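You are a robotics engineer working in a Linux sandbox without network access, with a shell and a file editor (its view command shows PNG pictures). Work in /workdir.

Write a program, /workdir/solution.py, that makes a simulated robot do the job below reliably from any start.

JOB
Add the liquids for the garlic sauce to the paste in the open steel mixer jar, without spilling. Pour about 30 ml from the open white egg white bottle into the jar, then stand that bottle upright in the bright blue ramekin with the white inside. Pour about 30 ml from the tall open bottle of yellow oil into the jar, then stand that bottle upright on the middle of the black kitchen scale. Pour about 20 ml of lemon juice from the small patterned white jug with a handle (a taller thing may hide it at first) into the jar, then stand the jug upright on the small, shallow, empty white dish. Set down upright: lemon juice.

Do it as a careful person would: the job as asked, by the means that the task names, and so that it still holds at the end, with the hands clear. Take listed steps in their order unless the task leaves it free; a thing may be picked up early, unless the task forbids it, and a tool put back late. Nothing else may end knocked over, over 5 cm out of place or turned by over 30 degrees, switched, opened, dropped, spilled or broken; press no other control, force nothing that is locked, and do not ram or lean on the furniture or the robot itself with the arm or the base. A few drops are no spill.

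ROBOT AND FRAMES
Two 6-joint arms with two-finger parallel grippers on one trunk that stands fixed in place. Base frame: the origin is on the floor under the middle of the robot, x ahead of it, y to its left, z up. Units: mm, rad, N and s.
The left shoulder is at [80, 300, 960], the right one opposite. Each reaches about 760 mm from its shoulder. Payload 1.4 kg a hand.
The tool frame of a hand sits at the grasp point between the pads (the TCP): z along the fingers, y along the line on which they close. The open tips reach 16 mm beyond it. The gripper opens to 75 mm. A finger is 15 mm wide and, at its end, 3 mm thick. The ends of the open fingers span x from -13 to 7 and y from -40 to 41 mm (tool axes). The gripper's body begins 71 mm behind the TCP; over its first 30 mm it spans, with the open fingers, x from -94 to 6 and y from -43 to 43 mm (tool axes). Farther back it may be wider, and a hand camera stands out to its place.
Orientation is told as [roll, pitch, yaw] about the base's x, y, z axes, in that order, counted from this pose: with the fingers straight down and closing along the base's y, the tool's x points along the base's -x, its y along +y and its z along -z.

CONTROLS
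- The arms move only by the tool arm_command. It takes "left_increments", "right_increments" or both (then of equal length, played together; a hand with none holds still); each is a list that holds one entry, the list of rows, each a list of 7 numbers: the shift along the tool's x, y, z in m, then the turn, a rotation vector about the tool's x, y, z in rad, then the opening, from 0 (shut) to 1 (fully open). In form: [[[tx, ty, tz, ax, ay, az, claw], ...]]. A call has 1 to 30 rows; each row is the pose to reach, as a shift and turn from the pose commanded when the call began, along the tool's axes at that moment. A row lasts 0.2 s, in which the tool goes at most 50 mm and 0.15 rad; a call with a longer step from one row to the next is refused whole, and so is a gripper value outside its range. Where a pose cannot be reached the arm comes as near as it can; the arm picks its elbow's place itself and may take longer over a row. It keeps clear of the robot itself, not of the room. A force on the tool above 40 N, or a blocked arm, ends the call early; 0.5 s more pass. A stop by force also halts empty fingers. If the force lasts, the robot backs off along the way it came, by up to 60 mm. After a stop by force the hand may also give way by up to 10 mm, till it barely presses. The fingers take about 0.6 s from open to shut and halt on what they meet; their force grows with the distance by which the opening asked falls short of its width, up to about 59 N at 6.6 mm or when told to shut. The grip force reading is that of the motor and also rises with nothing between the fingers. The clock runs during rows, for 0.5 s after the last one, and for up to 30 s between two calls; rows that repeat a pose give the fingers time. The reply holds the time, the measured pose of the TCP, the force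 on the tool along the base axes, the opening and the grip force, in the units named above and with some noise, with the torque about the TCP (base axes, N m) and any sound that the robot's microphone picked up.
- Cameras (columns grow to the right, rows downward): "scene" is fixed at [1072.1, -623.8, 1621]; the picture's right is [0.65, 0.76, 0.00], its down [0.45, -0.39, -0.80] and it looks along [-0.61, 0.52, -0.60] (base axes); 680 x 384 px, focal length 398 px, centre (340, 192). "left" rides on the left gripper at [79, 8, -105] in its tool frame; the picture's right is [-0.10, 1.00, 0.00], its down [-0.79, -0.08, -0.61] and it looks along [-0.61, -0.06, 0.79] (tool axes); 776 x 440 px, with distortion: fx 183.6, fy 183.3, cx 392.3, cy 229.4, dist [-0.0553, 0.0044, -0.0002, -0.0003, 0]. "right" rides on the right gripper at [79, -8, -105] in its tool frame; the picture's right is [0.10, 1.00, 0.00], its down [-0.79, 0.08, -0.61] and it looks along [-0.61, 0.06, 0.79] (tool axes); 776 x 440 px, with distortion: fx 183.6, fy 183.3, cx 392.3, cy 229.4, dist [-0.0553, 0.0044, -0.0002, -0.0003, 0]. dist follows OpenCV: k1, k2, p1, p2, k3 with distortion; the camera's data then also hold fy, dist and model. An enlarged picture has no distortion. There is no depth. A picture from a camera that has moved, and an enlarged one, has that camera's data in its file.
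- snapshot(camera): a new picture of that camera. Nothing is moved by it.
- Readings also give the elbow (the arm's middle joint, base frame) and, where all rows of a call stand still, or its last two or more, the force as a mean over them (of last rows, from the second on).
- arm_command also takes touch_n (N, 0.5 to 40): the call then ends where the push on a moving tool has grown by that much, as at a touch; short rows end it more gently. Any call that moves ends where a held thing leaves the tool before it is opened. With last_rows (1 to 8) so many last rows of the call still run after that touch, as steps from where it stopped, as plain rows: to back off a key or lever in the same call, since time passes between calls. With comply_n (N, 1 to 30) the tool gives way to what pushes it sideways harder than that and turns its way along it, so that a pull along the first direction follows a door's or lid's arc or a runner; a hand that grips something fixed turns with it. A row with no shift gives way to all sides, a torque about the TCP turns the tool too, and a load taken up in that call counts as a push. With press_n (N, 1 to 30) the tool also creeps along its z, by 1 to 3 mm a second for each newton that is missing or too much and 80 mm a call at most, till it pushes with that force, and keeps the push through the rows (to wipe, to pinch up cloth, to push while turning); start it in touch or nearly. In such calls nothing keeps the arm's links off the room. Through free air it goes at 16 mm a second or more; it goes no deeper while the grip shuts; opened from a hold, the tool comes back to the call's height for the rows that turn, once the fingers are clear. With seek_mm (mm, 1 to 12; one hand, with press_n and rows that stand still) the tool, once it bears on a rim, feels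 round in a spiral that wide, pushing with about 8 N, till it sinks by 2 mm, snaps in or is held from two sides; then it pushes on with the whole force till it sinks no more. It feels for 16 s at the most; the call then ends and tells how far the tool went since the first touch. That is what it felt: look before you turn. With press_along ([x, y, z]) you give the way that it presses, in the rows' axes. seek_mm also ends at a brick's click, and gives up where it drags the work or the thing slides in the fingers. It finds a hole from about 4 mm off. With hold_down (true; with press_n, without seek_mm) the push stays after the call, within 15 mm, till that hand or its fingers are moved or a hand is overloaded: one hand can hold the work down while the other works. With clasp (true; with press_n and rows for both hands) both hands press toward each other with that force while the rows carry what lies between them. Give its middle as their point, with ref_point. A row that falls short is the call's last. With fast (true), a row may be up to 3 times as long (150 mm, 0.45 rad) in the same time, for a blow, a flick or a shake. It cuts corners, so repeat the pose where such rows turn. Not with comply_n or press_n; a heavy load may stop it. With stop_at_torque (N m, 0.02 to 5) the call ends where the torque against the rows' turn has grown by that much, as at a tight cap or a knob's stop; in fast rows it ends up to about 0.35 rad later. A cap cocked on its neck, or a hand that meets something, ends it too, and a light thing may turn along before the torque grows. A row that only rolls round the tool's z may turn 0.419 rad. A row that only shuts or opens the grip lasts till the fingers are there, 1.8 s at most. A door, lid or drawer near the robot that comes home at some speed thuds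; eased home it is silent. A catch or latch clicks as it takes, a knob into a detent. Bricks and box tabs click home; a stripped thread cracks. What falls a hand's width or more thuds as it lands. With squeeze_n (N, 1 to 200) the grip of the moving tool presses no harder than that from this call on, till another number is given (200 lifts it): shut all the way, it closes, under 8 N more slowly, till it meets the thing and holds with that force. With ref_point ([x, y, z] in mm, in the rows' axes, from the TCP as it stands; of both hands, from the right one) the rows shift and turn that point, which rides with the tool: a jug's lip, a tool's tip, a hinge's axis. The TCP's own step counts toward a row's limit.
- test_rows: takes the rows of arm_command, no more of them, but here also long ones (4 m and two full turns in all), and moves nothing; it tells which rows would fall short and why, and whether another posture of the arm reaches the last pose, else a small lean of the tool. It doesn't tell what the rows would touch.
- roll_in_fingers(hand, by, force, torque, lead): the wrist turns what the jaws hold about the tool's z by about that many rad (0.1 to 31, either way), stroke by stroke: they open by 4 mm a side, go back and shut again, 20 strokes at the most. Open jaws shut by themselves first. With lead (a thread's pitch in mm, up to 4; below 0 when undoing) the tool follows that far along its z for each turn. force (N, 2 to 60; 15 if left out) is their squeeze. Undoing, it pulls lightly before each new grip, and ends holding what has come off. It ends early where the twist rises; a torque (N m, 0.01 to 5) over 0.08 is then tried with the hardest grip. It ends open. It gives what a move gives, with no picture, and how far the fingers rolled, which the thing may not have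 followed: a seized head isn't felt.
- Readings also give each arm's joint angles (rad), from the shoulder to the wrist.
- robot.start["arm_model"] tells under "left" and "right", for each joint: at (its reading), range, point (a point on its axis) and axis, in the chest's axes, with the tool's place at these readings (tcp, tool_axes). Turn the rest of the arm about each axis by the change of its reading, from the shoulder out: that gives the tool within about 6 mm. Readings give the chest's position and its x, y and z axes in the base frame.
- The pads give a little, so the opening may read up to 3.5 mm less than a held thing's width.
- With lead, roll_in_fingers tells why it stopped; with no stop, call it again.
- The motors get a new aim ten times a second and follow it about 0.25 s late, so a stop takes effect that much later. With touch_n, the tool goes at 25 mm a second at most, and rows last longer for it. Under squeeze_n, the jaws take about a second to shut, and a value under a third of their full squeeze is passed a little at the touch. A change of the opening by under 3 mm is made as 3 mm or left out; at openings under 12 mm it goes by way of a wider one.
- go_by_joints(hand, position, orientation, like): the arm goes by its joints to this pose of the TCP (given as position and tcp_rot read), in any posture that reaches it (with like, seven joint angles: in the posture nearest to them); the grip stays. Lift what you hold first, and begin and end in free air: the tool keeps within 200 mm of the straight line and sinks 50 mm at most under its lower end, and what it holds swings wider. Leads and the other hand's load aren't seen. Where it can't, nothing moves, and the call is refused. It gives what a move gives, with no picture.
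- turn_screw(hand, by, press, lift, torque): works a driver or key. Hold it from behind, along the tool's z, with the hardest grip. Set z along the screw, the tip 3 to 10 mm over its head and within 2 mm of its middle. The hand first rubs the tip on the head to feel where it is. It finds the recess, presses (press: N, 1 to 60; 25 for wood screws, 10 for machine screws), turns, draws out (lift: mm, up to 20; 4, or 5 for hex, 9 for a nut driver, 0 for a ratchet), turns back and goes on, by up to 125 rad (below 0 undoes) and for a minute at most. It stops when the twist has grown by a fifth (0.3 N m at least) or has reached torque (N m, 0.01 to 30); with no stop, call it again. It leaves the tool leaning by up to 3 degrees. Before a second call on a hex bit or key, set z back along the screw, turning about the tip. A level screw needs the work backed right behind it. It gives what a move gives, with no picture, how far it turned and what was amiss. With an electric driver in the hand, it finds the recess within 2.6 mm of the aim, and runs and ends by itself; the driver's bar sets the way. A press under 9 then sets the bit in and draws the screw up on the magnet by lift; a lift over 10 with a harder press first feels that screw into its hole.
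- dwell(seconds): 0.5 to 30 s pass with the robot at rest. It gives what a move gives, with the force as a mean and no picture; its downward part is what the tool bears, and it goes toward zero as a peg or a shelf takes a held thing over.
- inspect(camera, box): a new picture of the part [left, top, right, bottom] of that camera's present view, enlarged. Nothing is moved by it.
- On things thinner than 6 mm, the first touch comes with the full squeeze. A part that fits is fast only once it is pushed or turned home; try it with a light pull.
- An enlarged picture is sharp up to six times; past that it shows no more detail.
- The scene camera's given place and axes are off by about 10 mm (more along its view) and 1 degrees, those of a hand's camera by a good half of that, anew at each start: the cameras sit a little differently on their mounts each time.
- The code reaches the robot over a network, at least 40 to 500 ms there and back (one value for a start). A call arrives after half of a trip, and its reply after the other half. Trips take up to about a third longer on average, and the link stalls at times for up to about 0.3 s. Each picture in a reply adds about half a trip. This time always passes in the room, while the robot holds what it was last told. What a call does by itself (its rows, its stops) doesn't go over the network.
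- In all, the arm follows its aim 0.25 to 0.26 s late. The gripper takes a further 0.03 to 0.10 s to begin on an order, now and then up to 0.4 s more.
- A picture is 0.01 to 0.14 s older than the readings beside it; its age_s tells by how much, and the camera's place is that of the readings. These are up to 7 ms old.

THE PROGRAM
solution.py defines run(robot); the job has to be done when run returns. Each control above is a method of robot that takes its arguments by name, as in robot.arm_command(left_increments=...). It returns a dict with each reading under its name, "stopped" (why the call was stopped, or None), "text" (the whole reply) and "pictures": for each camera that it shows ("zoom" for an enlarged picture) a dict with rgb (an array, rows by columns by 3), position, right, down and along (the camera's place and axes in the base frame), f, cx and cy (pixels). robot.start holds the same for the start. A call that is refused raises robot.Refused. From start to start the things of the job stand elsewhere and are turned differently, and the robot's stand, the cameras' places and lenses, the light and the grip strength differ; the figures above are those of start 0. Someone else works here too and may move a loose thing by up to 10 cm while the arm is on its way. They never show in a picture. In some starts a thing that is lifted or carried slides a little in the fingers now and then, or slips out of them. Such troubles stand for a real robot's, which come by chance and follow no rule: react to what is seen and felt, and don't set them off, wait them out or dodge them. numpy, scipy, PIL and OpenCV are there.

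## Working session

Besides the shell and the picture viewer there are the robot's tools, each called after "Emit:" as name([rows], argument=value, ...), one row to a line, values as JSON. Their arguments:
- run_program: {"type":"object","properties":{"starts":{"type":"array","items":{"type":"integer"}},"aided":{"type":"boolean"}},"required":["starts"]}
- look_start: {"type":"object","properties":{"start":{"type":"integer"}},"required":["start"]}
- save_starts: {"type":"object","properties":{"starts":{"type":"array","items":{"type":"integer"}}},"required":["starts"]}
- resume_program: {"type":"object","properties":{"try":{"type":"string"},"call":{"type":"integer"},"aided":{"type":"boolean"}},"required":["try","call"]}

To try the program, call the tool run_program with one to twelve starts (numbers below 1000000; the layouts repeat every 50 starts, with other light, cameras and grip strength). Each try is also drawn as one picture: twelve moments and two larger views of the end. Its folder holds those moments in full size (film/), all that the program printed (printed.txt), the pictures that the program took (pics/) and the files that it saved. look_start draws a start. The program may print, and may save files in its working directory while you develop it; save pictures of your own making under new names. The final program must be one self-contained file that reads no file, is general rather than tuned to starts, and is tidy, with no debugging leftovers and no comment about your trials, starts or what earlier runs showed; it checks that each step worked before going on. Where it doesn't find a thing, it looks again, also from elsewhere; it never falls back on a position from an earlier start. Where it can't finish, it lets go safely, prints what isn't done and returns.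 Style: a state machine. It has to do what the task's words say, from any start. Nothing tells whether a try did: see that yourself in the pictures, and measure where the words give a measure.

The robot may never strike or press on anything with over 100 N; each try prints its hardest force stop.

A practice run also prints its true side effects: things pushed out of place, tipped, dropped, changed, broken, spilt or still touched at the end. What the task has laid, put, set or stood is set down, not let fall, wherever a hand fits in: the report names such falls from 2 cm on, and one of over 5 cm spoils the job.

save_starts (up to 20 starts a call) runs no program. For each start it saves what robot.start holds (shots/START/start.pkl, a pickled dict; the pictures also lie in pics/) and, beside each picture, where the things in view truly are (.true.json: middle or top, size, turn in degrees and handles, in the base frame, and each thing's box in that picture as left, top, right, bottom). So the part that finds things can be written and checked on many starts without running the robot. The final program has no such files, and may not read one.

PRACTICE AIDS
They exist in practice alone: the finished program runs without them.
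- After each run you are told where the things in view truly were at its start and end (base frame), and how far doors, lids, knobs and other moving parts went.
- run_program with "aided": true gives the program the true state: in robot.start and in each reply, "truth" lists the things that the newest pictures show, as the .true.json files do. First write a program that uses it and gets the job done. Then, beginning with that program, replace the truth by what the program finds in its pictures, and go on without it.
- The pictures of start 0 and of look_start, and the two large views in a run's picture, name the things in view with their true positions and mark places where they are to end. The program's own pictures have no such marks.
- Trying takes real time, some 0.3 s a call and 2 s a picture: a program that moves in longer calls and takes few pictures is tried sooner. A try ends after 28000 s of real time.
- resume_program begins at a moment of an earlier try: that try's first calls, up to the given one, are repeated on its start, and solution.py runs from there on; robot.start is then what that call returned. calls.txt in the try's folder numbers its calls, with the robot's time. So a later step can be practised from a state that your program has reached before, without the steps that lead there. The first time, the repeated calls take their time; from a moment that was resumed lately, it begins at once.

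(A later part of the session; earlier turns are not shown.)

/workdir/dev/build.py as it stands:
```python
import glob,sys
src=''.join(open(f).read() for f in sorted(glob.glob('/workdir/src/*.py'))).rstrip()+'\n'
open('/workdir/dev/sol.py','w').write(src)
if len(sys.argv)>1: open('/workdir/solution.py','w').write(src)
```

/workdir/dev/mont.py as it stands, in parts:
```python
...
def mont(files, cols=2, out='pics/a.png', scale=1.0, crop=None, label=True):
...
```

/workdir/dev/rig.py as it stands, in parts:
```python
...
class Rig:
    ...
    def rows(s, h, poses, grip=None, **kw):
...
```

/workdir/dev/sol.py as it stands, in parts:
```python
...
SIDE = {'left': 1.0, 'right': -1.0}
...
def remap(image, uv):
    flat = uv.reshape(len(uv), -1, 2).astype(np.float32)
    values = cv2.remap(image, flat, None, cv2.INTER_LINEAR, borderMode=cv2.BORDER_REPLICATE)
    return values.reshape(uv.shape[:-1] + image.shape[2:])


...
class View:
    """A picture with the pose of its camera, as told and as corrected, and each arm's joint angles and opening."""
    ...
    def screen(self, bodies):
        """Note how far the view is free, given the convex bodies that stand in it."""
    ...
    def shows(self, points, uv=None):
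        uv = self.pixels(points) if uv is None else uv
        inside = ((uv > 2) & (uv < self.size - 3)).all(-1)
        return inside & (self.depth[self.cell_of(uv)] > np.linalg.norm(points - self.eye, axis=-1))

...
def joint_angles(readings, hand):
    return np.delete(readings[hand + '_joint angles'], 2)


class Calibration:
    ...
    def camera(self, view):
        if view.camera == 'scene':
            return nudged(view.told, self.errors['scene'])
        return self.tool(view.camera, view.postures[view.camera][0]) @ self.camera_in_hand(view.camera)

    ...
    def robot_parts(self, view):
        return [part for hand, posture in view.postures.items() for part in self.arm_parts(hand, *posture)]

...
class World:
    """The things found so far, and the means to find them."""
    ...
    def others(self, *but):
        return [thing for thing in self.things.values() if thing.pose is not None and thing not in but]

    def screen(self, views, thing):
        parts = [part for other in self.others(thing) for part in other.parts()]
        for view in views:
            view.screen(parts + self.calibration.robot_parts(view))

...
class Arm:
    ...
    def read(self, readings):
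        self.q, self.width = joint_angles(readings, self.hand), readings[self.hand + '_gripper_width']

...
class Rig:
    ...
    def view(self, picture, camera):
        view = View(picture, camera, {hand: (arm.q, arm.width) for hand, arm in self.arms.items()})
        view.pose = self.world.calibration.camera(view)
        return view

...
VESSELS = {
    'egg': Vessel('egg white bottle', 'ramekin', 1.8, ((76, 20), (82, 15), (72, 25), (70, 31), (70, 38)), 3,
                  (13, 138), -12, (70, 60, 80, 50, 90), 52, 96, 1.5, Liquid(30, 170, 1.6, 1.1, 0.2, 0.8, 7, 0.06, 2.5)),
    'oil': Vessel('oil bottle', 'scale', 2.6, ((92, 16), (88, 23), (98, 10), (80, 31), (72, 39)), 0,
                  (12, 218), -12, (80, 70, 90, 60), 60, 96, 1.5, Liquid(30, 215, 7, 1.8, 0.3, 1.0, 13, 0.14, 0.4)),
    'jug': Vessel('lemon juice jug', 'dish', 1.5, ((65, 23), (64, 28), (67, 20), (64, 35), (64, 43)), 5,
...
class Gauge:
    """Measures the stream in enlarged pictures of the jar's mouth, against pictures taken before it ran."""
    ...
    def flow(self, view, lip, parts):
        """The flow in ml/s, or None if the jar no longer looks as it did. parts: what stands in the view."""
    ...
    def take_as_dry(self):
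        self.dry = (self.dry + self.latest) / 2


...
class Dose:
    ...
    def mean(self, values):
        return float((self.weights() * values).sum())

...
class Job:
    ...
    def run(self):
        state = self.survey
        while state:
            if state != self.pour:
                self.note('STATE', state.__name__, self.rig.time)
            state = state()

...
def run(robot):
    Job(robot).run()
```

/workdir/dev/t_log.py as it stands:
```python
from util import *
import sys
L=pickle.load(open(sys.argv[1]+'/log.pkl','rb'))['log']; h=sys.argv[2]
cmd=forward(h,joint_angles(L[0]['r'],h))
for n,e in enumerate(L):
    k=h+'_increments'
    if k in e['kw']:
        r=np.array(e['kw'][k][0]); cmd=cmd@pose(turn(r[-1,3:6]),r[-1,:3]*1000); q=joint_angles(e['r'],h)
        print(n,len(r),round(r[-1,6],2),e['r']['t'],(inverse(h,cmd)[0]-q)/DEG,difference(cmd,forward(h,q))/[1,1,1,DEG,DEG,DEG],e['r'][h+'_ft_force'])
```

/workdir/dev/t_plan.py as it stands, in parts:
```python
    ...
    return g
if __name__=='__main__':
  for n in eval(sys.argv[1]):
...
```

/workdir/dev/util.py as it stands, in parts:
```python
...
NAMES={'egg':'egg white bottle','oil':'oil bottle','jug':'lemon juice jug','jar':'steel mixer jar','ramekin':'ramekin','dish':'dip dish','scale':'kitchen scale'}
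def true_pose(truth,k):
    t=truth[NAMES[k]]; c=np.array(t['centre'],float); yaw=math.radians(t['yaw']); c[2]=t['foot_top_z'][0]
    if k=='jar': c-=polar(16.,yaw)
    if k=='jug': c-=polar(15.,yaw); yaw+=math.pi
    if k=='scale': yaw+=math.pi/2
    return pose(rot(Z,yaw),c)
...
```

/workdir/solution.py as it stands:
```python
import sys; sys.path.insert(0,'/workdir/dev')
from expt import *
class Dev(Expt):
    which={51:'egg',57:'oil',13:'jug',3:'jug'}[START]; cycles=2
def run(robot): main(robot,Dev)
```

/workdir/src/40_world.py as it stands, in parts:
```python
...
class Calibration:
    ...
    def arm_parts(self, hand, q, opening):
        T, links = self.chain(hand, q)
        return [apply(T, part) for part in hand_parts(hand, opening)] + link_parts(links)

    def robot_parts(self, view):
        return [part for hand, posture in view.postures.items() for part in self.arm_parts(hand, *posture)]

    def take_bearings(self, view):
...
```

```bash
cd /workdir && for s in 51 57 13 3; do echo "== $s"; grep -v "find \|STATE\| over \| at \| down " runs/020_start$s/notes.txt | cut -c1-150 | awk '!/flow 0.00 model 0.0/' ; done; python3 -c "
import sys; sys.path.insert(0,'dev')
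from mont import *
mont(sorted(glob.glob('runs/020_*/w?.png')),7,label=False)"
```

```text
== 51
   vs truth: shift [5.6 3. ] egg[-0.6  2.5] oil[0. 0.] jug[ 0.3 -1. ]0d jar[0.  0.1]1d ramekin[0.1 1.2] dish[-0.9 -0. ] scale[-0.3 -1.1]0d missing []
 20 grip 24.00 51.32 76 20
 22 sight egg 0.61 1.00 [ 2.7 -0.1  5.8 -0.1  0.1 -0. ]
 25 sight egg 0.59 0.95 [-0.5 -0.3  0.3 -0.   0.3 -0. ]
 29 held 0.66 0.89 [-0.2 -0.4 -0.2 -0.2  0.2 -0. ] 1.82 53.90
 31 held 0.56 0.87 [ 0.7  0.7  0.1  0.3 -0.4 -0. ] 2.14 53.90
 31 sight scale 0.98 0.37 [ 2.2 -1.1  2.4 -0.4 -0.   0.1]
 39 sight egg 0.57 0.90 [ 1.9 -0.9  0.6 -0.2 -0.1 -0. ]
 44 sight egg 0.57 1.00 [ 1.4  1.8  1.2 -0.1 -0.3  0. ]
 48 sight egg 0.63 0.86 [-1.8 -2.5 -1.5 -0.2  0.3  0. ]
 54 held 0.59 0.92 [-0.5  0.3  0.4 -0.1  0.6  0. ] 1.99 53.90
 54 pour 20.00 121.30 0 20 aside 70.00
 57 held 0.64 0.93 [-0.3 -0.9 -0.2 -0.5  0.2 -0. ] 2.18 53.90
 57 sight jar 0.65 0.43 [ 0.   1.5  2.8 -0.3 -0.  -3.9]
 59 held 0.65 0.93 [ 0.3  0.5  0.   0.7 -0.4  0. ] 1.98 53.90
 61 watch 0.61 0.71 [ 2.2 -4.1 -1.4 -0.6 -0.5 -4.3]
 80    t 109.40 cmd 80.00 tilt 79.93 flow 3.69 model 4.62 poured 0.89 fill 147.98 rows 218
 82    t 110.30 cmd 80.00 tilt 80.23 flow 2.19 model 3.80 poured 3.86 fill 148.22 rows 218
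 86    t 112.20 cmd 80.84 tilt 80.90 flow 1.60 model 5.41 poured 6.30 fill 146.50 rows 218
 88    t 113.00 cmd 80.84 tilt 81.00 flow 2.34 model 3.43 poured 9.19 fill 146.51 rows 212
 90    t 114.00 cmd 81.04 tilt 80.81 flow 0.77 model 0.66 poured 10.94 fill 146.45 rows 212
 92    t 114.80 cmd 81.68 tilt 82.00 flow 2.97 model 6.81 poured 12.32 fill 146.47 rows 212
 94    t 115.80 cmd 81.68 tilt 81.41 flow 1.46 model 0.64 poured 15.34 fill 146.19 rows 206
 96    t 116.70 cmd 82.28 tilt 82.39 flow 0.87 model 4.68 poured 16.67 fill 146.37 rows 206
 98    t 117.70 cmd 82.28 tilt 82.31 flow 1.43 model 2.17 poured 20.17 fill 146.39 rows 206
100    t 118.60 cmd 82.45 tilt 82.41 flow 1.40 model 1.80 poured 21.67 fill 146.38 rows 206
102    t 119.50 cmd 82.72 tilt 82.58 flow 0.14 model 1.77 poured 23.31 fill 146.55 rows 206
104    t 120.60 cmd 83.01 tilt 83.36 flow 1.24 model 4.13 poured 25.80 fill 146.70 rows 206
110 held 0.55 0.93 [ 4.8 -0.7 -5.2 -1.  -6.1  0. ] 1.96 53.70
110 sight scale 0.98 0.34 [-0.1 -2.4  0.1 -0.4 -0.  -0.4]
117 sight egg 0.62 0.82 [ 3.8 -1.1 -0.2 -0.2 -0.2  0. ]
122 sight egg 0.54 1.00 [ 1.3  2.   2.5 -0.2 -0.2  0. ]
125 sight egg 0.58 0.86 [-1.2 -2.3 -1.8 -0.1  0.   0. ]
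129 held 0.60 0.94 [-0.5  0.9 -0.2  0.1  0.7 -0. ] 1.46 53.70
129 pour 20.00 121.44 0 20 aside 70.00
132 held 0.64 0.94 [-0.3 -0.8 -0.2 -0.4  0.2 -0. ] 2.09 53.70
132 sight jar 0.67 0.42 [ 0.3 -0.7 -0.5 -0.2 -0.1  0.3]
134 held 0.65 0.94 [ 0.4  0.5  0.1  0.6 -0.5  0. ] 1.24 53.70
136 watch 0.63 0.71 [ 1.6 -2.9  0.6 -0.6 -0.4  2.6]
161    t 171.30 cmd 83.51 tilt 83.75 flow 0.67 model 1.06 poured 0.11 fill 107.53 rows 207
163    t 172.20 cmd 83.95 tilt 83.80 flow 1.29 model 1.11 poured 1.38 fill 112.52 rows 207
165    t 173.10 cmd 84.44 tilt 84.53 flow 1.25 model 3.98 poured 2.79 fill 112.77 rows 205
167    t 174.00 cmd 84.44 tilt 84.52 flow 1.11 model 2.15 poured 5.26 fill 112.75 rows 205
169    t 174.90 cmd 84.71 tilt 84.72 flow 0.32 model 2.14 poured 6.73 fill 112.55 rows 202
171    t 175.80 cmd 84.98 tilt 85.24 flow 1.09 model 3.54 poured 8.64 fill 112.69 rows 202
175    t 177.70 cmd 85.76 tilt 85.79 flow 1.39 model 4.63 poured 11.88 fill 112.30 rows 200
177    t 178.60 cmd 85.76 tilt 85.87 flow 0.71 model 2.96 poured 14.94 fill 112.38 rows 200
179    t 179.50 cmd 85.90 tilt 85.88 flow 0.60 model 1.67 poured 17.00 fill 112.38 rows 200
181    t 180.40 cmd 86.30 tilt 86.27 flow 0.73 model 2.78 poured 18.58 fill 112.47 rows 200
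183    t 181.30 cmd 86.50 tilt 86.47 flow 0.00 model 2.53 poured 20.60 fill 112.53 rows 200
185    t 182.20 cmd 86.75 tilt 86.62 flow 0.00 model 2.12 poured 22.43 fill 112.52 rows 200
187    t 183.10 cmd 87.07 tilt 87.29 flow 0.63 model 4.19 poured 24.45 fill 112.55 rows 200
189    t 184.00 cmd 87.07 tilt 86.80 flow 0.84 model 0.56 poured 26.45 fill 112.74 rows 200
191    t 184.90 cmd 87.37 tilt 87.53 flow 0.87 model 3.17 poured 27.47 fill 112.80 rows 200
197 held 0.58 0.93 [ 0.3  0.3 -0.1 -0.   0.1  0. ] 1.28 53.70
197 sight scale 0.98 0.35 [-0.1 -0.1  0.3 -0.4 -0.  -0. ]
204 sight egg 0.59 0.88 [ 3.6 -0.3  0.1 -0.2 -0.1 -0. ]
== 57
   vs truth: shift [ 5.7 -1.7] egg[0.  2.4] oil[ 0.1 -0.2] jug[0.5 0. ]1d jar[0.1 0.7]1d ramekin[-0.8  3.1] dish[-0.4 -0.4] scale[-1.2 -2. ]0d missing
 20 grip 23.27 3.40 92 16
 22 sight oil 0.00 0.00 [0. 0. 0. 0. 0. 0.]
Traceback (most recent call last):
  File "/workdir/dev/harness.py", line 36, in main
    try: job.run()
         ~~~~~~~^^
  File "/workdir/dev/sol.py", line 1426, in run
    state = state()
  File "/workdir/dev/sol.py", line 1509, in approach
    raise Failed('not there')
sol.Failed: not there
== 13
   vs truth: shift [ 9.  -0.5] egg[-0.4  2.6] oil[1.2 0. ] jug[ 1.1 -0.9]0d jar[0.  1.1]1d ramekin[1.4 2.6] dish[-0.8 -0.1] scale[-0.8 -1.3]0d missing
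 20 grip 19.02 25.89 80 31
 22 sight oil 0.64 1.00 [-5.5  0.1  2.3  0.1 -0.  -0. ]
 25 sight oil 0.50 0.74 [-0.  -2.2  2.5 -0.7  1.6 -0. ]
 29 held 0.63 0.61 [-1.3 -1.   0.6 -1.6  3.2  0. ] 1.94 59.80
 31 held 0.58 0.63 [-2.1 -0.1 -2.9 -0.   0.8 -0. ] 2.28 59.50
 31 sight dish 0.59 0.34 [-2.1 -0.2 -0.5  0.4 -0.2  0. ]
 42 sight oil 0.63 0.97 [ 5.5  4.2  5.6  0.5  0.  -0. ]
 42 grip -11.32 7.42 64 28
 44 sight jug 0.49 1.00 [-4.1 -5.7  3.5 -0.6  0.4  1.3]
 48 sight jug 0.51 0.94 [-2.8 -5.3  3.3 -0.2 -0.2 -0.5]
 54 held 0.53 0.90 [ 0.7 -0.7 -0.6 -1.2 -2.8 -2. ] 2.32 48.70
 56 held 0.62 0.87 [-1.1  0.3 -0.3  0.6  2.7 -2.1] 1.64 48.70
 56 sight scale 0.99 0.38 [-3.7 -4.7  2.3 -0.4 -0.2 -0.2]
 67 sight jug 0.70 0.80 [ 5.3 -2.   2.3 -0.5 -0.1 -2.2]
 72 sight jug 0.63 0.97 [ 0.9  2.9 -2.4  0.1  0.6  0.2]
 75 sight jug 0.60 0.74 [-3.4 -3.8  1.3  0.2  0.2  0.6]
79    STOPPED stopped in row 8 (right hand): the held thing left the tool; the commanded pose is now the measured one
Traceback (most recent call last):
  File "/workdir/dev/harness.py", line 36, in main
    try: job.run()
         ~~~~~~~^^
  File "/workdir/dev/sol.py", line 1426, in run
    state = state()
  File "/workdir/dev/sol.py", line 1528, in close
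    rig.move(arm, lift_off(arm, arm.tool), SLOW, self.vessel.weight)
    ~~~~~~~~^^^^^^^^^^^^^^^^^^^^^^^^^^^^^^^^^^^^^^^^^^^^^^^^^^^^^^^^
  File "/workdir/dev/sol.py", line 964, in move
    self.move_all({arm: poses}, pace, weight)
    ~~~~~~~~~~~~~^^^^^^^^^^^^^^^^^^^^^^^^^^^^
  File "/workdir/dev/sol.py", line 967, in move_all
    self.play({arm: timed(arm.commands(poses, arm.weight if weight is None else weight), pace) for arm, poses in paths.items()})
    ~~~~~~~~~^^^^^^^^^^^^^^^^^^^^^^^^^^^^^^^^^^^^^^^^^^^^^^^^^^^^^^^^^^^^^^^^^^^^^^^^^^^^^^^^^^^^^^^^^^^^^^^^^^^^^^^^^^^^^^^^^^^
  File "/workdir/dev/sol.py", line 946, in play
    self.take(self.robot.arm_command(**call), rows)
    ~~~~~~~~~^^^^^^^^^^^^^^^^^^^^^^^^^^^^^^^^^^^^^^
  File "/workdir/dev/sol.py", line 961, in take
    raise Stopped(reply['stopped'])
sol.Stopped: stopped in row 8 (right hand): the held thing left the tool; the commanded pose is now the measured one
== 3
   vs truth: shift [7.4 0.2] egg[-0.5  1.5] oil[1.2 0.7] jug[ 0.4 -0.2]-0d jar[0. 0.]-1d ramekin[0.7 1.6] dish[-0.6 -1.5] scale[-0.7 -0.9]0d missing [
 20 grip 20.80 39.17 88 23
 22 sight oil 0.66 1.00 [-3.3  0.7  3.1 -0.  -0.1  0. ]
 26 sight oil 0.57 0.76 [-1.6 -1.4  0.5 -0.2 -0.1  0. ]
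 32 held 0.62 0.65 [-0.5 -1.6  0.4 -0.5 -0.2 -0. ] 2.89 61.20
 34 held 0.63 0.66 [-0.  -0.2 -0.1 -0.5 -0.1 -0. ] 2.64 61.20
 34 sight dish 0.87 0.27 [-1.1  2.2  3.7 -0.1 -0.2  0. ]
 44 sight oil 0.59 0.98 [ 2.4  2.1  1.1  0.5  0.3 -0. ]
 44 grip -4.03 1.44 64 28
 46 sight jug 0.46 1.00 [-1.4 -4.6  1.  -0.6  0.1  0.1]
 50 sight jug 0.47 0.95 [-1.3 -4.4  3.6  0.1  0.1 -2.7]
 55 held 0.53 0.86 [-2.1 -0.8 -0.4 -1.2 -1.   2.5] 1.90 48.30
 57 held 0.63 0.85 [-0.6  0.5 -0.2  0.4  1.8 -1.7] 1.47 48.30
 57 sight scale 0.99 0.37 [-0.5 -2.5  1.1 -0.2 -0.1 -0.5]
 64 sight jug 0.66 0.79 [ 4.2 -1.8  0.5 -0.5  0.1 -0.6]
 69 sight jug 0.48 0.97 [ 1.4  2.2 -0.8 -0.1  0.4  0.1]
 72 sight jug 0.56 0.74 [-2.1 -2.4  1.5  0.1 -0.1  0.6]
 78 held 0.58 0.83 [-1.2  0.8 -0.   0.5  0.2  0.3] 1.76 49.30
 78 pour 4.27 137.42 0 20 aside 69.00
 82 held 0.34 0.70 [ 3.2  8.4  1.5 -0.3 -3.1  0.6] 1.73 49.30
 82 sight jar 0.68 0.30 [-3.2  1.3  5.7  0.6  0.1 -0. ]
 84 held 0.60 0.86 [ 0.1 -0.6  0.2  0.5 -0.4  0.8] 0.51 49.30
 86 watch 0.52 0.80 [ 3.8 -5.8 -0.9 -0.9 -0.5  7.7]
 89    t 148.60 cmd 52.00 tilt 51.69 flow 0.89 model 0.21 poured 0.13 fill 73.42 rows 180
 97    t 153.20 cmd 63.18 tilt 63.00 flow 1.19 model 1.27 poured 0.37 fill 67.47 rows 180
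 99    t 154.30 cmd 64.03 tilt 64.36 flow 1.31 model 3.00 poured 2.17 fill 68.94 rows 180
101    t 155.60 cmd 64.43 tilt 64.56 flow 0.29 model 0.93 poured 3.87 fill 68.60 rows 180
103    t 156.70 cmd 65.55 tilt 65.49 flow 1.57 model 2.43 poured 5.39 fill 68.91 rows 180
105    t 157.80 cmd 66.20 tilt 65.92 flow 3.02 model 1.63 poured 7.09 fill 68.85 rows 180
107    t 158.90 cmd 67.06 tilt 66.98 flow 0.78 model 2.87 poured 9.36 fill 69.14 rows 180
109    t 160.20 cmd 67.58 tilt 67.82 flow 1.89 model 2.32 poured 12.11 fill 69.17 rows 180
111    t 161.40 cmd 68.24 tilt 68.20 flow 1.43 model 1.41 poured 13.88 fill 69.16 rows 180
113    t 162.50 cmd 69.19 tilt 69.28 flow 0.92 model 2.93 poured 15.84 fill 69.40 rows 180
120 held 0.63 0.85 [ 1.1  0.3  0.1  0.4 -0.1 -0.3] 2.07 49.30
120 sight scale 0.99 0.38 [-0.4  0.6 -0.8 -0.3  0.  -0. ]
130 sight jug 0.61 0.88 [-4.6 -0.9  0.5 -0.5  0.5  0.9]
135 sight jug 0.49 1.00 [-0.3  0.6  1.8 -0.4  0.4  0.6]
139 sight jug 0.62 0.77 [ 6.3 -0.  -0.5  0.1  0.  -1.4]
143 held 0.63 0.84 [ 0.   0.4  0.3  0.4 -1.1  0.5] 1.48 49.00
143 pour 3.25 137.70 15 20 aside 69.00
146 held 0.52 0.84 [ 0.9  1.2 -0.4  2.1 -1.2 -5.5] 1.39 49.00
146 sight jar 0.65 0.21 [ 0.5  2.2 -1.8  0.8  0.3  3.4]
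148 held 0.52 0.92 [-0.6 -1.   1.7 -1.3  0.8  1.4] 0.10 49.30
150 watch 0.57 0.80 [ 3.8 -8.4 -0.8 -1.1 -0.6 -3.3]
165    t 226.90 cmd 68.53 tilt 68.57 flow 0.94 model 1.24 poured 0.45 fill 53.28 rows 166
167    t 228.10 cmd 69.43 tilt 69.50 flow 1.62 model 2.25 poured 2.13 fill 54.32 rows 166
169    t 229.20 cmd 70.17 tilt 70.01 flow 0.84 model 1.71 poured 3.84 fill 54.31 rows 166
171    t 230.30 cmd 71.07 tilt 71.07 flow 1.75 model 2.87 poured 5.93 fill 54.38 rows 166
173    t 231.40 cmd 71.62 tilt 71.52 flow 0.28 model 1.76 poured 8.00 fill 54.45 rows 165
175    t 232.60 cmd 72.49 tilt 73.02 flow 0.14 model 3.56 poured 10.77 fill 54.56 rows 165
177    t 233.70 cmd 72.84 tilt 72.63 flow 7.10 model 0.43 poured 12.33 fill 54.65 rows 164
179    t 234.80 cmd 74.27 tilt 74.51 flow 1.57 model 3.93 poured 14.24 fill 54.79 rows 148
181    t 236.10 cmd 74.35 tilt 74.22 flow 1.14 model 0.52 poured 16.43 fill 54.85 rows 145
183    t 237.30 cmd 75.57 tilt 75.68 flow 1.38 model 2.61 poured 18.02 fill 54.92 rows 145
189 held 0.64 0.86 [-1.   1.1 -0.5  1.2  3.1  4.2] 1.54 49.00
189 sight scale 0.99 0.37 [ 0.4  1.  -0.2 -0.2  0.   0.2]
199 sight jug 0.64 0.79 [ 4.4  0.9  1.7 -0.1  0.2 -1.8]
```

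View /workdir/pics/a.png

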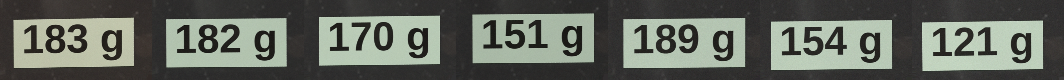

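```bash
cd /workdir && ls runs/020_start57/pics | tail -3; ls runs/020_start13/pics | tail -4; cd dev; python3 t_log.py ../runs/020_start57 right | tail -3;  python3 t_log.py ../runs/020_start13 right | tail -12; python3 - <<'E'
from util import *
L=pickle.load(open('../runs/020_start13/log.pkl','rb'))['log']
for n in range(70,80):
    r=L[n]['r']; print(n,L[n]['name'],r.get('right_gripper_width'),r.get('right_finger_force'),[ (t['centre'],t['yaw'],t['tilt']) for t in r.get('truth',[]) if 'jug' in t['name']])
f=sorted(glob.glob('../runs/020_start57/pics/*'+'.png'))[-1:]+sorted(glob.glob('../runs/020_start13/pics/*.png'))[-2:]
mont([cv2.imread(x)[::-1,::-1] for x in f]+[cv2.resize(cv2.imread(sorted(glob.glob('../runs/020_start13/film/*'))[-1]),(776,440))],2,out='../pics/a.png')
E
```

```text
022_zoom.png
026_right.json
026_right.png
087_right.json
087_right.png
090_right.json
090_right.png
15 17 1.0 15.4 [ 0.35  0.34 -0.34  0.48  0.56  0.53] [-0.62  1.1  -1.08 -0.17  0.11 -0.36] [-2.8, -5.1, -9.0]
20 9 1.0 19.3 [-0.18 -0.39 -0.17  0.5  -0.28 -0.41] [-3.05  0.39  2.06 -0.07 -0.18  0.3 ] [2.2, 0.0, 3.7]
21 8 1.0 51.6 [ 0.5   0.46  0.64 -1.06  0.65  0.08] [-0.42  1.82 -4.05 -0.1  -0.02 -0.14] [-0.1, -0.8, 0.9]
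63 3 0.0 108.9 [-0.19 -0.16 -0.2  -2.24 -0.03  0.07] [ 5.72 -2.47 10.85 -0.27 -2.58 -0.19] [-2.9, 0.7, -3.4]
64 5 0.0 110.6 [ 0.02  0.61  0.5   0.04 -0.58 -0.09] [-1.53  1.99 -9.4   0.31  1.11  0.58] [1.6, -0.9, 2.4]
65 4 1.0 112.2 [ 0.13  0.61  0.5   0.04 -0.23 -0.09] [-1.47  2.06 -9.43  0.17  1.13  0.38] [1.1, 0.0, 2.1]
66 5 1.0 114.1 [-0.19 -0.67  1.05 -0.27  0.02 -0.13] [-3.85 -1.23 -1.9  -0.11  0.11 -0.16] [6.1, -0.3, 2.2]
68 5 1.0 116.1 [-0.9  -0.36  0.51  0.17 -1.08 -0.25] [-2.95 -2.7  -1.93  0.32  0.21  0.17] [-0.1, 2.2, -1.1]
71 5 1.0 120.4 [ 0.34  0.59 -0.61 -0.49  0.51  0.13] [ 4.07  1.17  1.91 -0.13 -0.52 -0.17] [-4.3, -0.6, -1.6]
73 5 1.0 122.4 [ 0.12  0.83 -1.16 -0.06  0.13 -0.37] [ 5.07  0.15  2.32 -0.4  -0.32  0.17] [-4.0, -0.7, -1.2]
74 9 1.0 124.8 [-0.31  0.49 -0.58 -0.04 -0.49 -0.23] [ 2.42 -1.89  0.02 -0.   -0.1   0.23] [-7.4, 0.7, -1.2]
76 3 1.0 126.3 [-0.31 -0.86  0.49  0.13 -0.54 -0.24] [-2.8  -1.29  3.53  0.01 -0.21  0.28] [6.7, -0.1, 0.1]
77 1 1.0 127.2 [-0.02 -0.85  0.54 -0.04  0.11 -0.08] [-2.51 -0.3   3.71 -0.15 -0.34 -0.08] [4.2, 0.4, 0.0]
78 4 0.0 128.9 [-0.02 -0.85  0.42  0.01  0.22 -0.08] [-2.27 -0.66  4.4  -0.2  -0.39 -0.18] [5.3, -0.4, 1.0]
79 8 0.0 131.7 [-0.08 -0.92 -0.45  0.56 -0.01  0.01] [-1.46 -0.6   9.83 -0.06 -0.82 -0.08] [-0.3, -0.1, 0.3]
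70 inspect None None [([612.0, -365.0, 958.0], -51.0, 0)]
71 arm_command 74.7 0.1 [([612.0, -365.0, 958.0], -51.0, 0)]
72 snapshot None None [([612.0, -365.0, 958.0], -51.0, 0)]
73 arm_command 74.7 0.1 [([612.0, -365.0, 958.0], -51.0, 0)]
74 arm_command 74.7 0.1 [([612.0, -365.0, 958.0], -51.0, 0)]
75 snapshot None None [([612.0, -365.0, 958.0], -51.0, 0)]
76 arm_command 74.7 0.1 [([612.0, -365.0, 958.0], -51.0, 0)]
77 arm_command 74.7 0.2 [([612.0, -365.0, 958.0], -51.0, 0)]
78 arm_command 49.3 55.5 [([612.0, -365.0, 958.0], -51.0, 0)]
79 arm_command 0.0 39.0 [([602.0, -363.0, 958.0], -51.0, 0)]
```

View /workdir/pics/a.png

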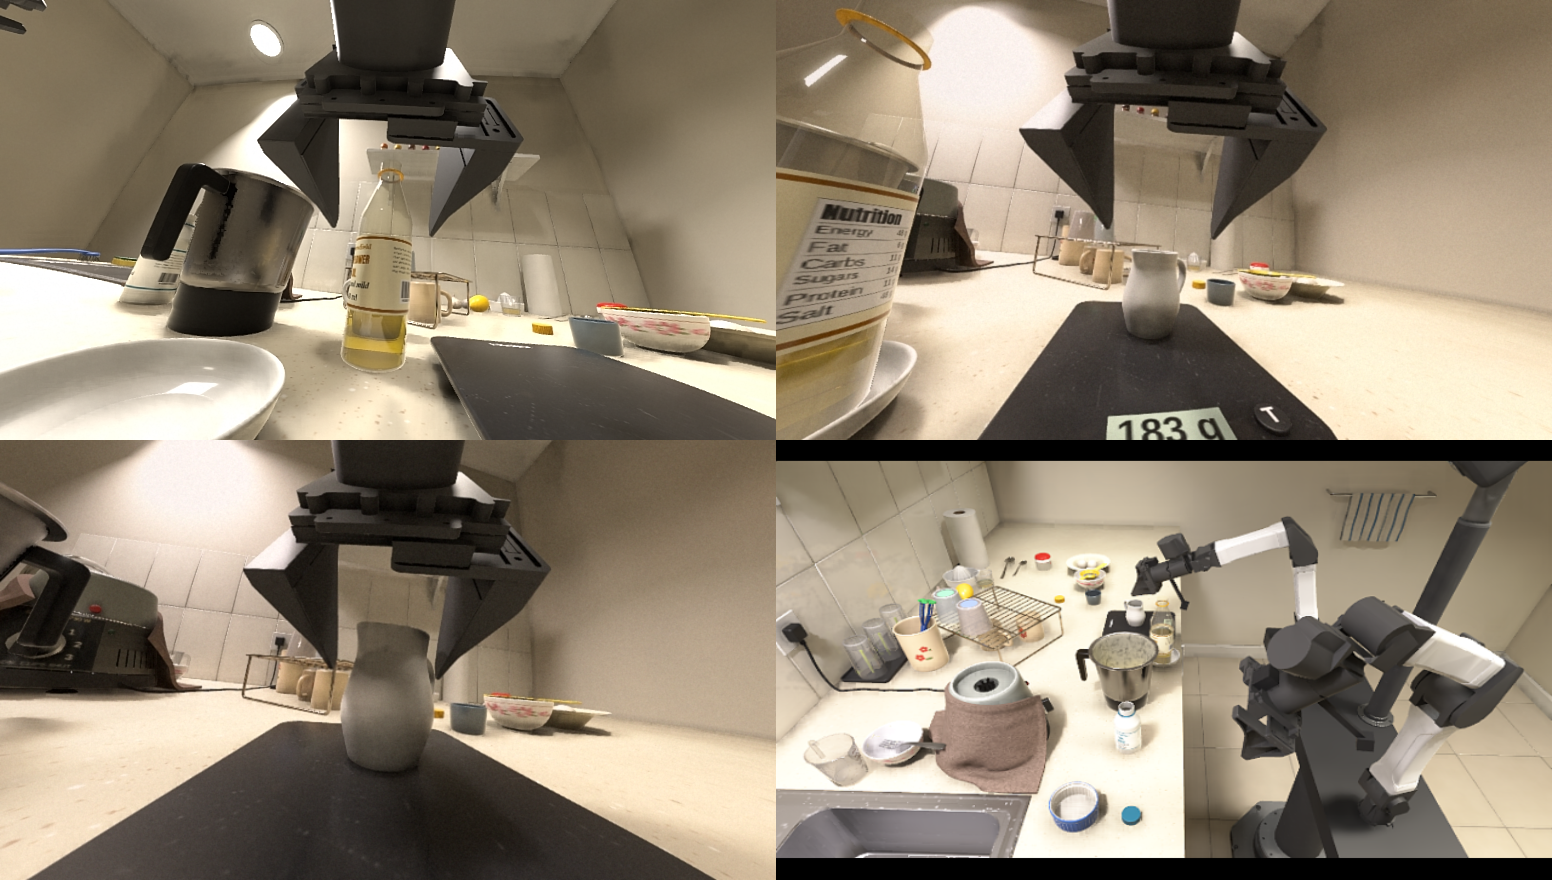

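```bash
cd /workdir/dev && cat > replay.py <<'E'
"""Rebuild views of a logged run."""
from util import *
def load(run):
    d=pickle.load(open(run+'/log.pkl','rb')); L=d['log']
    files=[f for f in sorted(glob.glob(run+'/pics/*.png')) if not f.split('/')[-1].startswith('000')]
    ns=[n for n,e in enumerate(L) if n and e['r'].get('pictures') for _ in e['r']['pictures']]
    d['file']=dict(zip(ns,files)); return d
def world_of(d,n):
    L=d['log']; s=dict(L[0]['r']); s['pictures']={c:dict(p,rgb=np.zeros((8,8,3),np.uint8)) for c,p in s['pictures'].items()}
    w=World(s); w.calibration.errors=d['errors']; tr={}
    for e in L[:n+1]:
        for t in e['r'].get('truth') or []: tr[t['name']]=t
    for k,t in w.things.items():
        if NAMES[k] in tr: t.pose=true_pose(tr,k)
    return w
def view_at(d,w,n):
    L=d['log']; r=[e['r'] for e in L[:n] if 'left_joint angles' in e['r']][-1]
    p=dict(next(iter(L[n]['r']['pictures'].values())),rgb=cv2.imread(d['file'][n])[...,::-1].copy())
    v=View(p,L[n]['kw']['camera'],{h:(joint_angles(r,h),r[h+'_gripper_width']) for h in SIDE}); v.pose=w.calibration.camera(v); return v
E
python3 - <<'E'
from replay import *
d=load('../runs/020_start57'); w=world_of(d,22); v=view_at(d,w,22); oil=w.things['oil']
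print(d['errors']['right'][9:12])
parts=[(o.name,p) for o in w.others(oil) for p in o.parts()]+[('robot%d'%i,p) for i,p in enumerate(w.calibration.robot_parts(v))]
for n,p in parts:
    v.screen([p]); print(n,round(np.isfinite(v.depth).mean(),2),round(v.shows(oil.parts()[0]).mean(),2),end=' | ')
E
```

```text
[ 2.57  0.14 -5.32]
egg 0.01 1.0 | jug 0.01 1.0 | jug 0.0 1.0 | jar 0.05 1.0 | jar 0.01 1.0 | jar 0.0 1.0 | ramekin 0.0 1.0 | dish 0.07 1.0 | scale 0.07 1.0 | robot0 0.0 1.0 | robot1 0.0 1.0 | robot2 0.0 1.0 | robot3 0.0 1.0 | robot4 0.0 1.0 | robot5 0.0 1.0 | robot6 0.0 1.0 | robot7 0.0 1.0 | robot8 0.02 1.0 | robot9 0.02 1.0 | robot10 0.06 1.0 | robot11 0.02 1.0 | robot12 0.41 0.0 | robot13 0.0 1.0 | robot14 0.0 1.0 | robot15 0.0 1.0 | 
```

```bash
cd /workdir && python3 - <<'E'
p='/workdir/src/40_world.py'; s=open(p).read()
s=s.replace("""        return [part for hand, posture in view.postures.items() for part in self.arm_parts(hand, *posture)]
""","""        parts = [part for hand, posture in view.postures.items() for part in self.arm_parts(hand, *posture)]
        return [part for part in parts if np.linalg.norm(part - view.eye, axis=1).min() > 25]
""")
open(p,'w').write(s)
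E
python3 dev/build.py; cd dev; cat > t_gauge.py <<'E'
from replay import *
import sys
def pours(run):
    d=load(run); out=[]
    for e in d['extra'] or []:
        if e['kind']=='gauge': out.append(dict(g=e,shots=[],back=None,run=run,d=d,name=e['name']))
        elif e['kind']=='shot': out[-1]['shots'].append(e)
        else: out[-1]['back']=e
    return out
def view_of(d,e):
    P=e['pose']
    return View(dict(rgb=cv2.imread(d['file'][e['n']])[...,::-1].copy(),f=e['focal'][0],cx=e['centre'][0],cy=e['centre'][1],right=P[:3,0],down=P[:3,1],along=P[:3,2],position=P[:3,3]),'left',{})
def regauge(p,ims=None):
    g=Gauge(view_of(p['d'],p['g']),p['g']['jar'],p['g']['lip'],VESSELS[p['name']].liquid); out=[]; total=0
    for e in p['shots']:
        v=view_of(p['d'],e); f=g.flow(v,e['lip'],e['parts']); out.append(f); total+=f or 0
        if ims is not None:
            raw=remap(v.rgb,g.pixels)[...,::-1]; im=np.clip(g.size*800,0,255).astype(np.uint8)
            im=np.dstack([im//2+60*(g.free&g.mouth)+40*g.rows[:,None],im//2+100*g.wet,im//2]).astype(np.uint8)
            im=np.vstack([raw,im])[:,40:200].copy(); cv2.putText(im,f"{e['tilt']:.1f} {f if f is None else round(f,2)}",(2,16),0,0.6,(0,255,255),2); ims.append(im)
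        if f is not None and f<0.1 and total<1.5: g.take_as_dry()
    return out
if __name__=='__main__':
    ims=[]
    for a in sys.argv[1:]:
        r,k,sl=a.split(','); p=pours('../runs/'+r)[int(k)]; i=[]; regauge(p,i); ims+=eval('i[%s]'%sl)
    mont(ims,16,out='../pics/a.png',scale=0.72)
E
python3 t_gauge.py 020_start3,0,: 020_start51,0,-16:
```

```text
(no output)
```

View /workdir/pics/a.png

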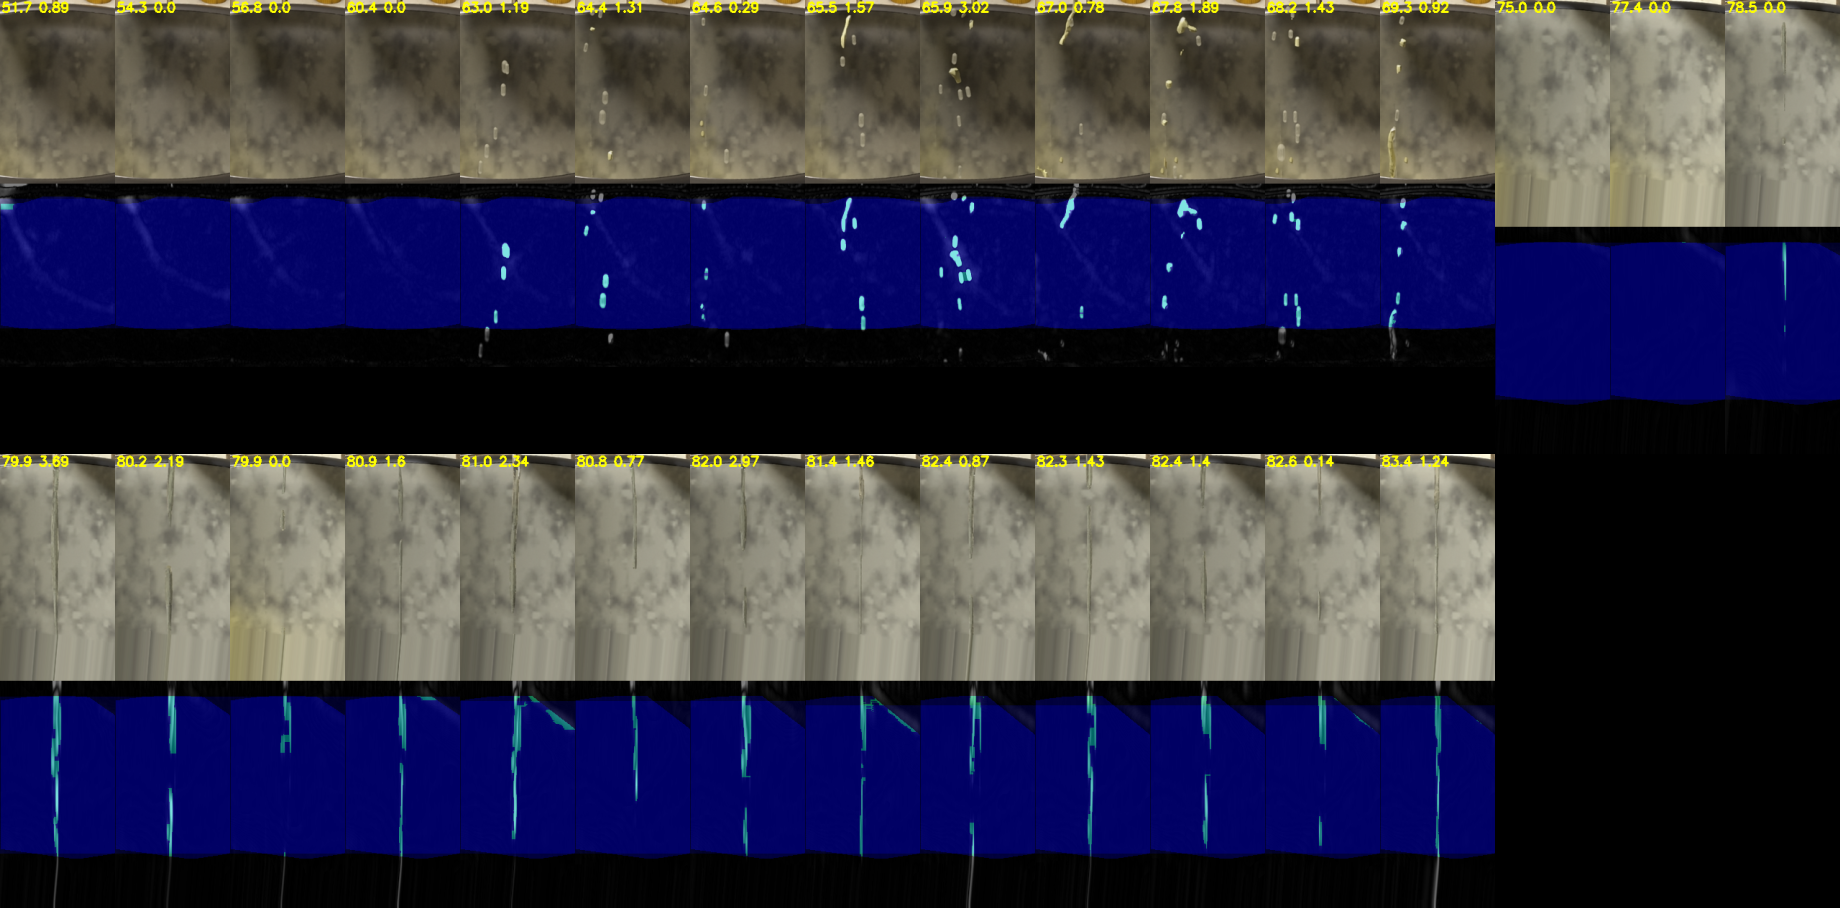

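```bash
cd /workdir/dev; python3 - <<'E'
from t_gauge import *
ims=[]
for k in 0,1:
    p=pours('../runs/020_start51')[k]
    g=Gauge(view_of(p['d'],p['g']),p['g']['jar'],p['g']['lip'],VESSELS['egg'].liquid); total=0; row=[]
    for e in p['shots']:
        f=g.flow(view_of(p['d'],e),e['lip'],e['parts']); total+=f
        D=cv2.GaussianBlur(g.latest-g.dry,(0,0),0.5,sigmaY=2)[...,0]; D-=cv2.medianBlur(np.clip(128.5+200*D,0,255).astype(np.uint8),35)/200.-128/200
        im=cv2.resize(np.clip(128+D[10:250,95:150]*1200,0,255).astype(np.uint8),None,fx=2,fy=1.8,interpolation=cv2.INTER_CUBIC); im=np.dstack([im]*3); cv2.putText(im,f"{e['tilt']:.1f} {f:.1f}",(2,16),0,0.5,(0,255,255),1); row.append(im)
        if total<0.1: g.take_as_dry()
    ims+=row[-17:]
mont(ims,17,out='../pics/a.png')
E
```

```text
(no output)
```

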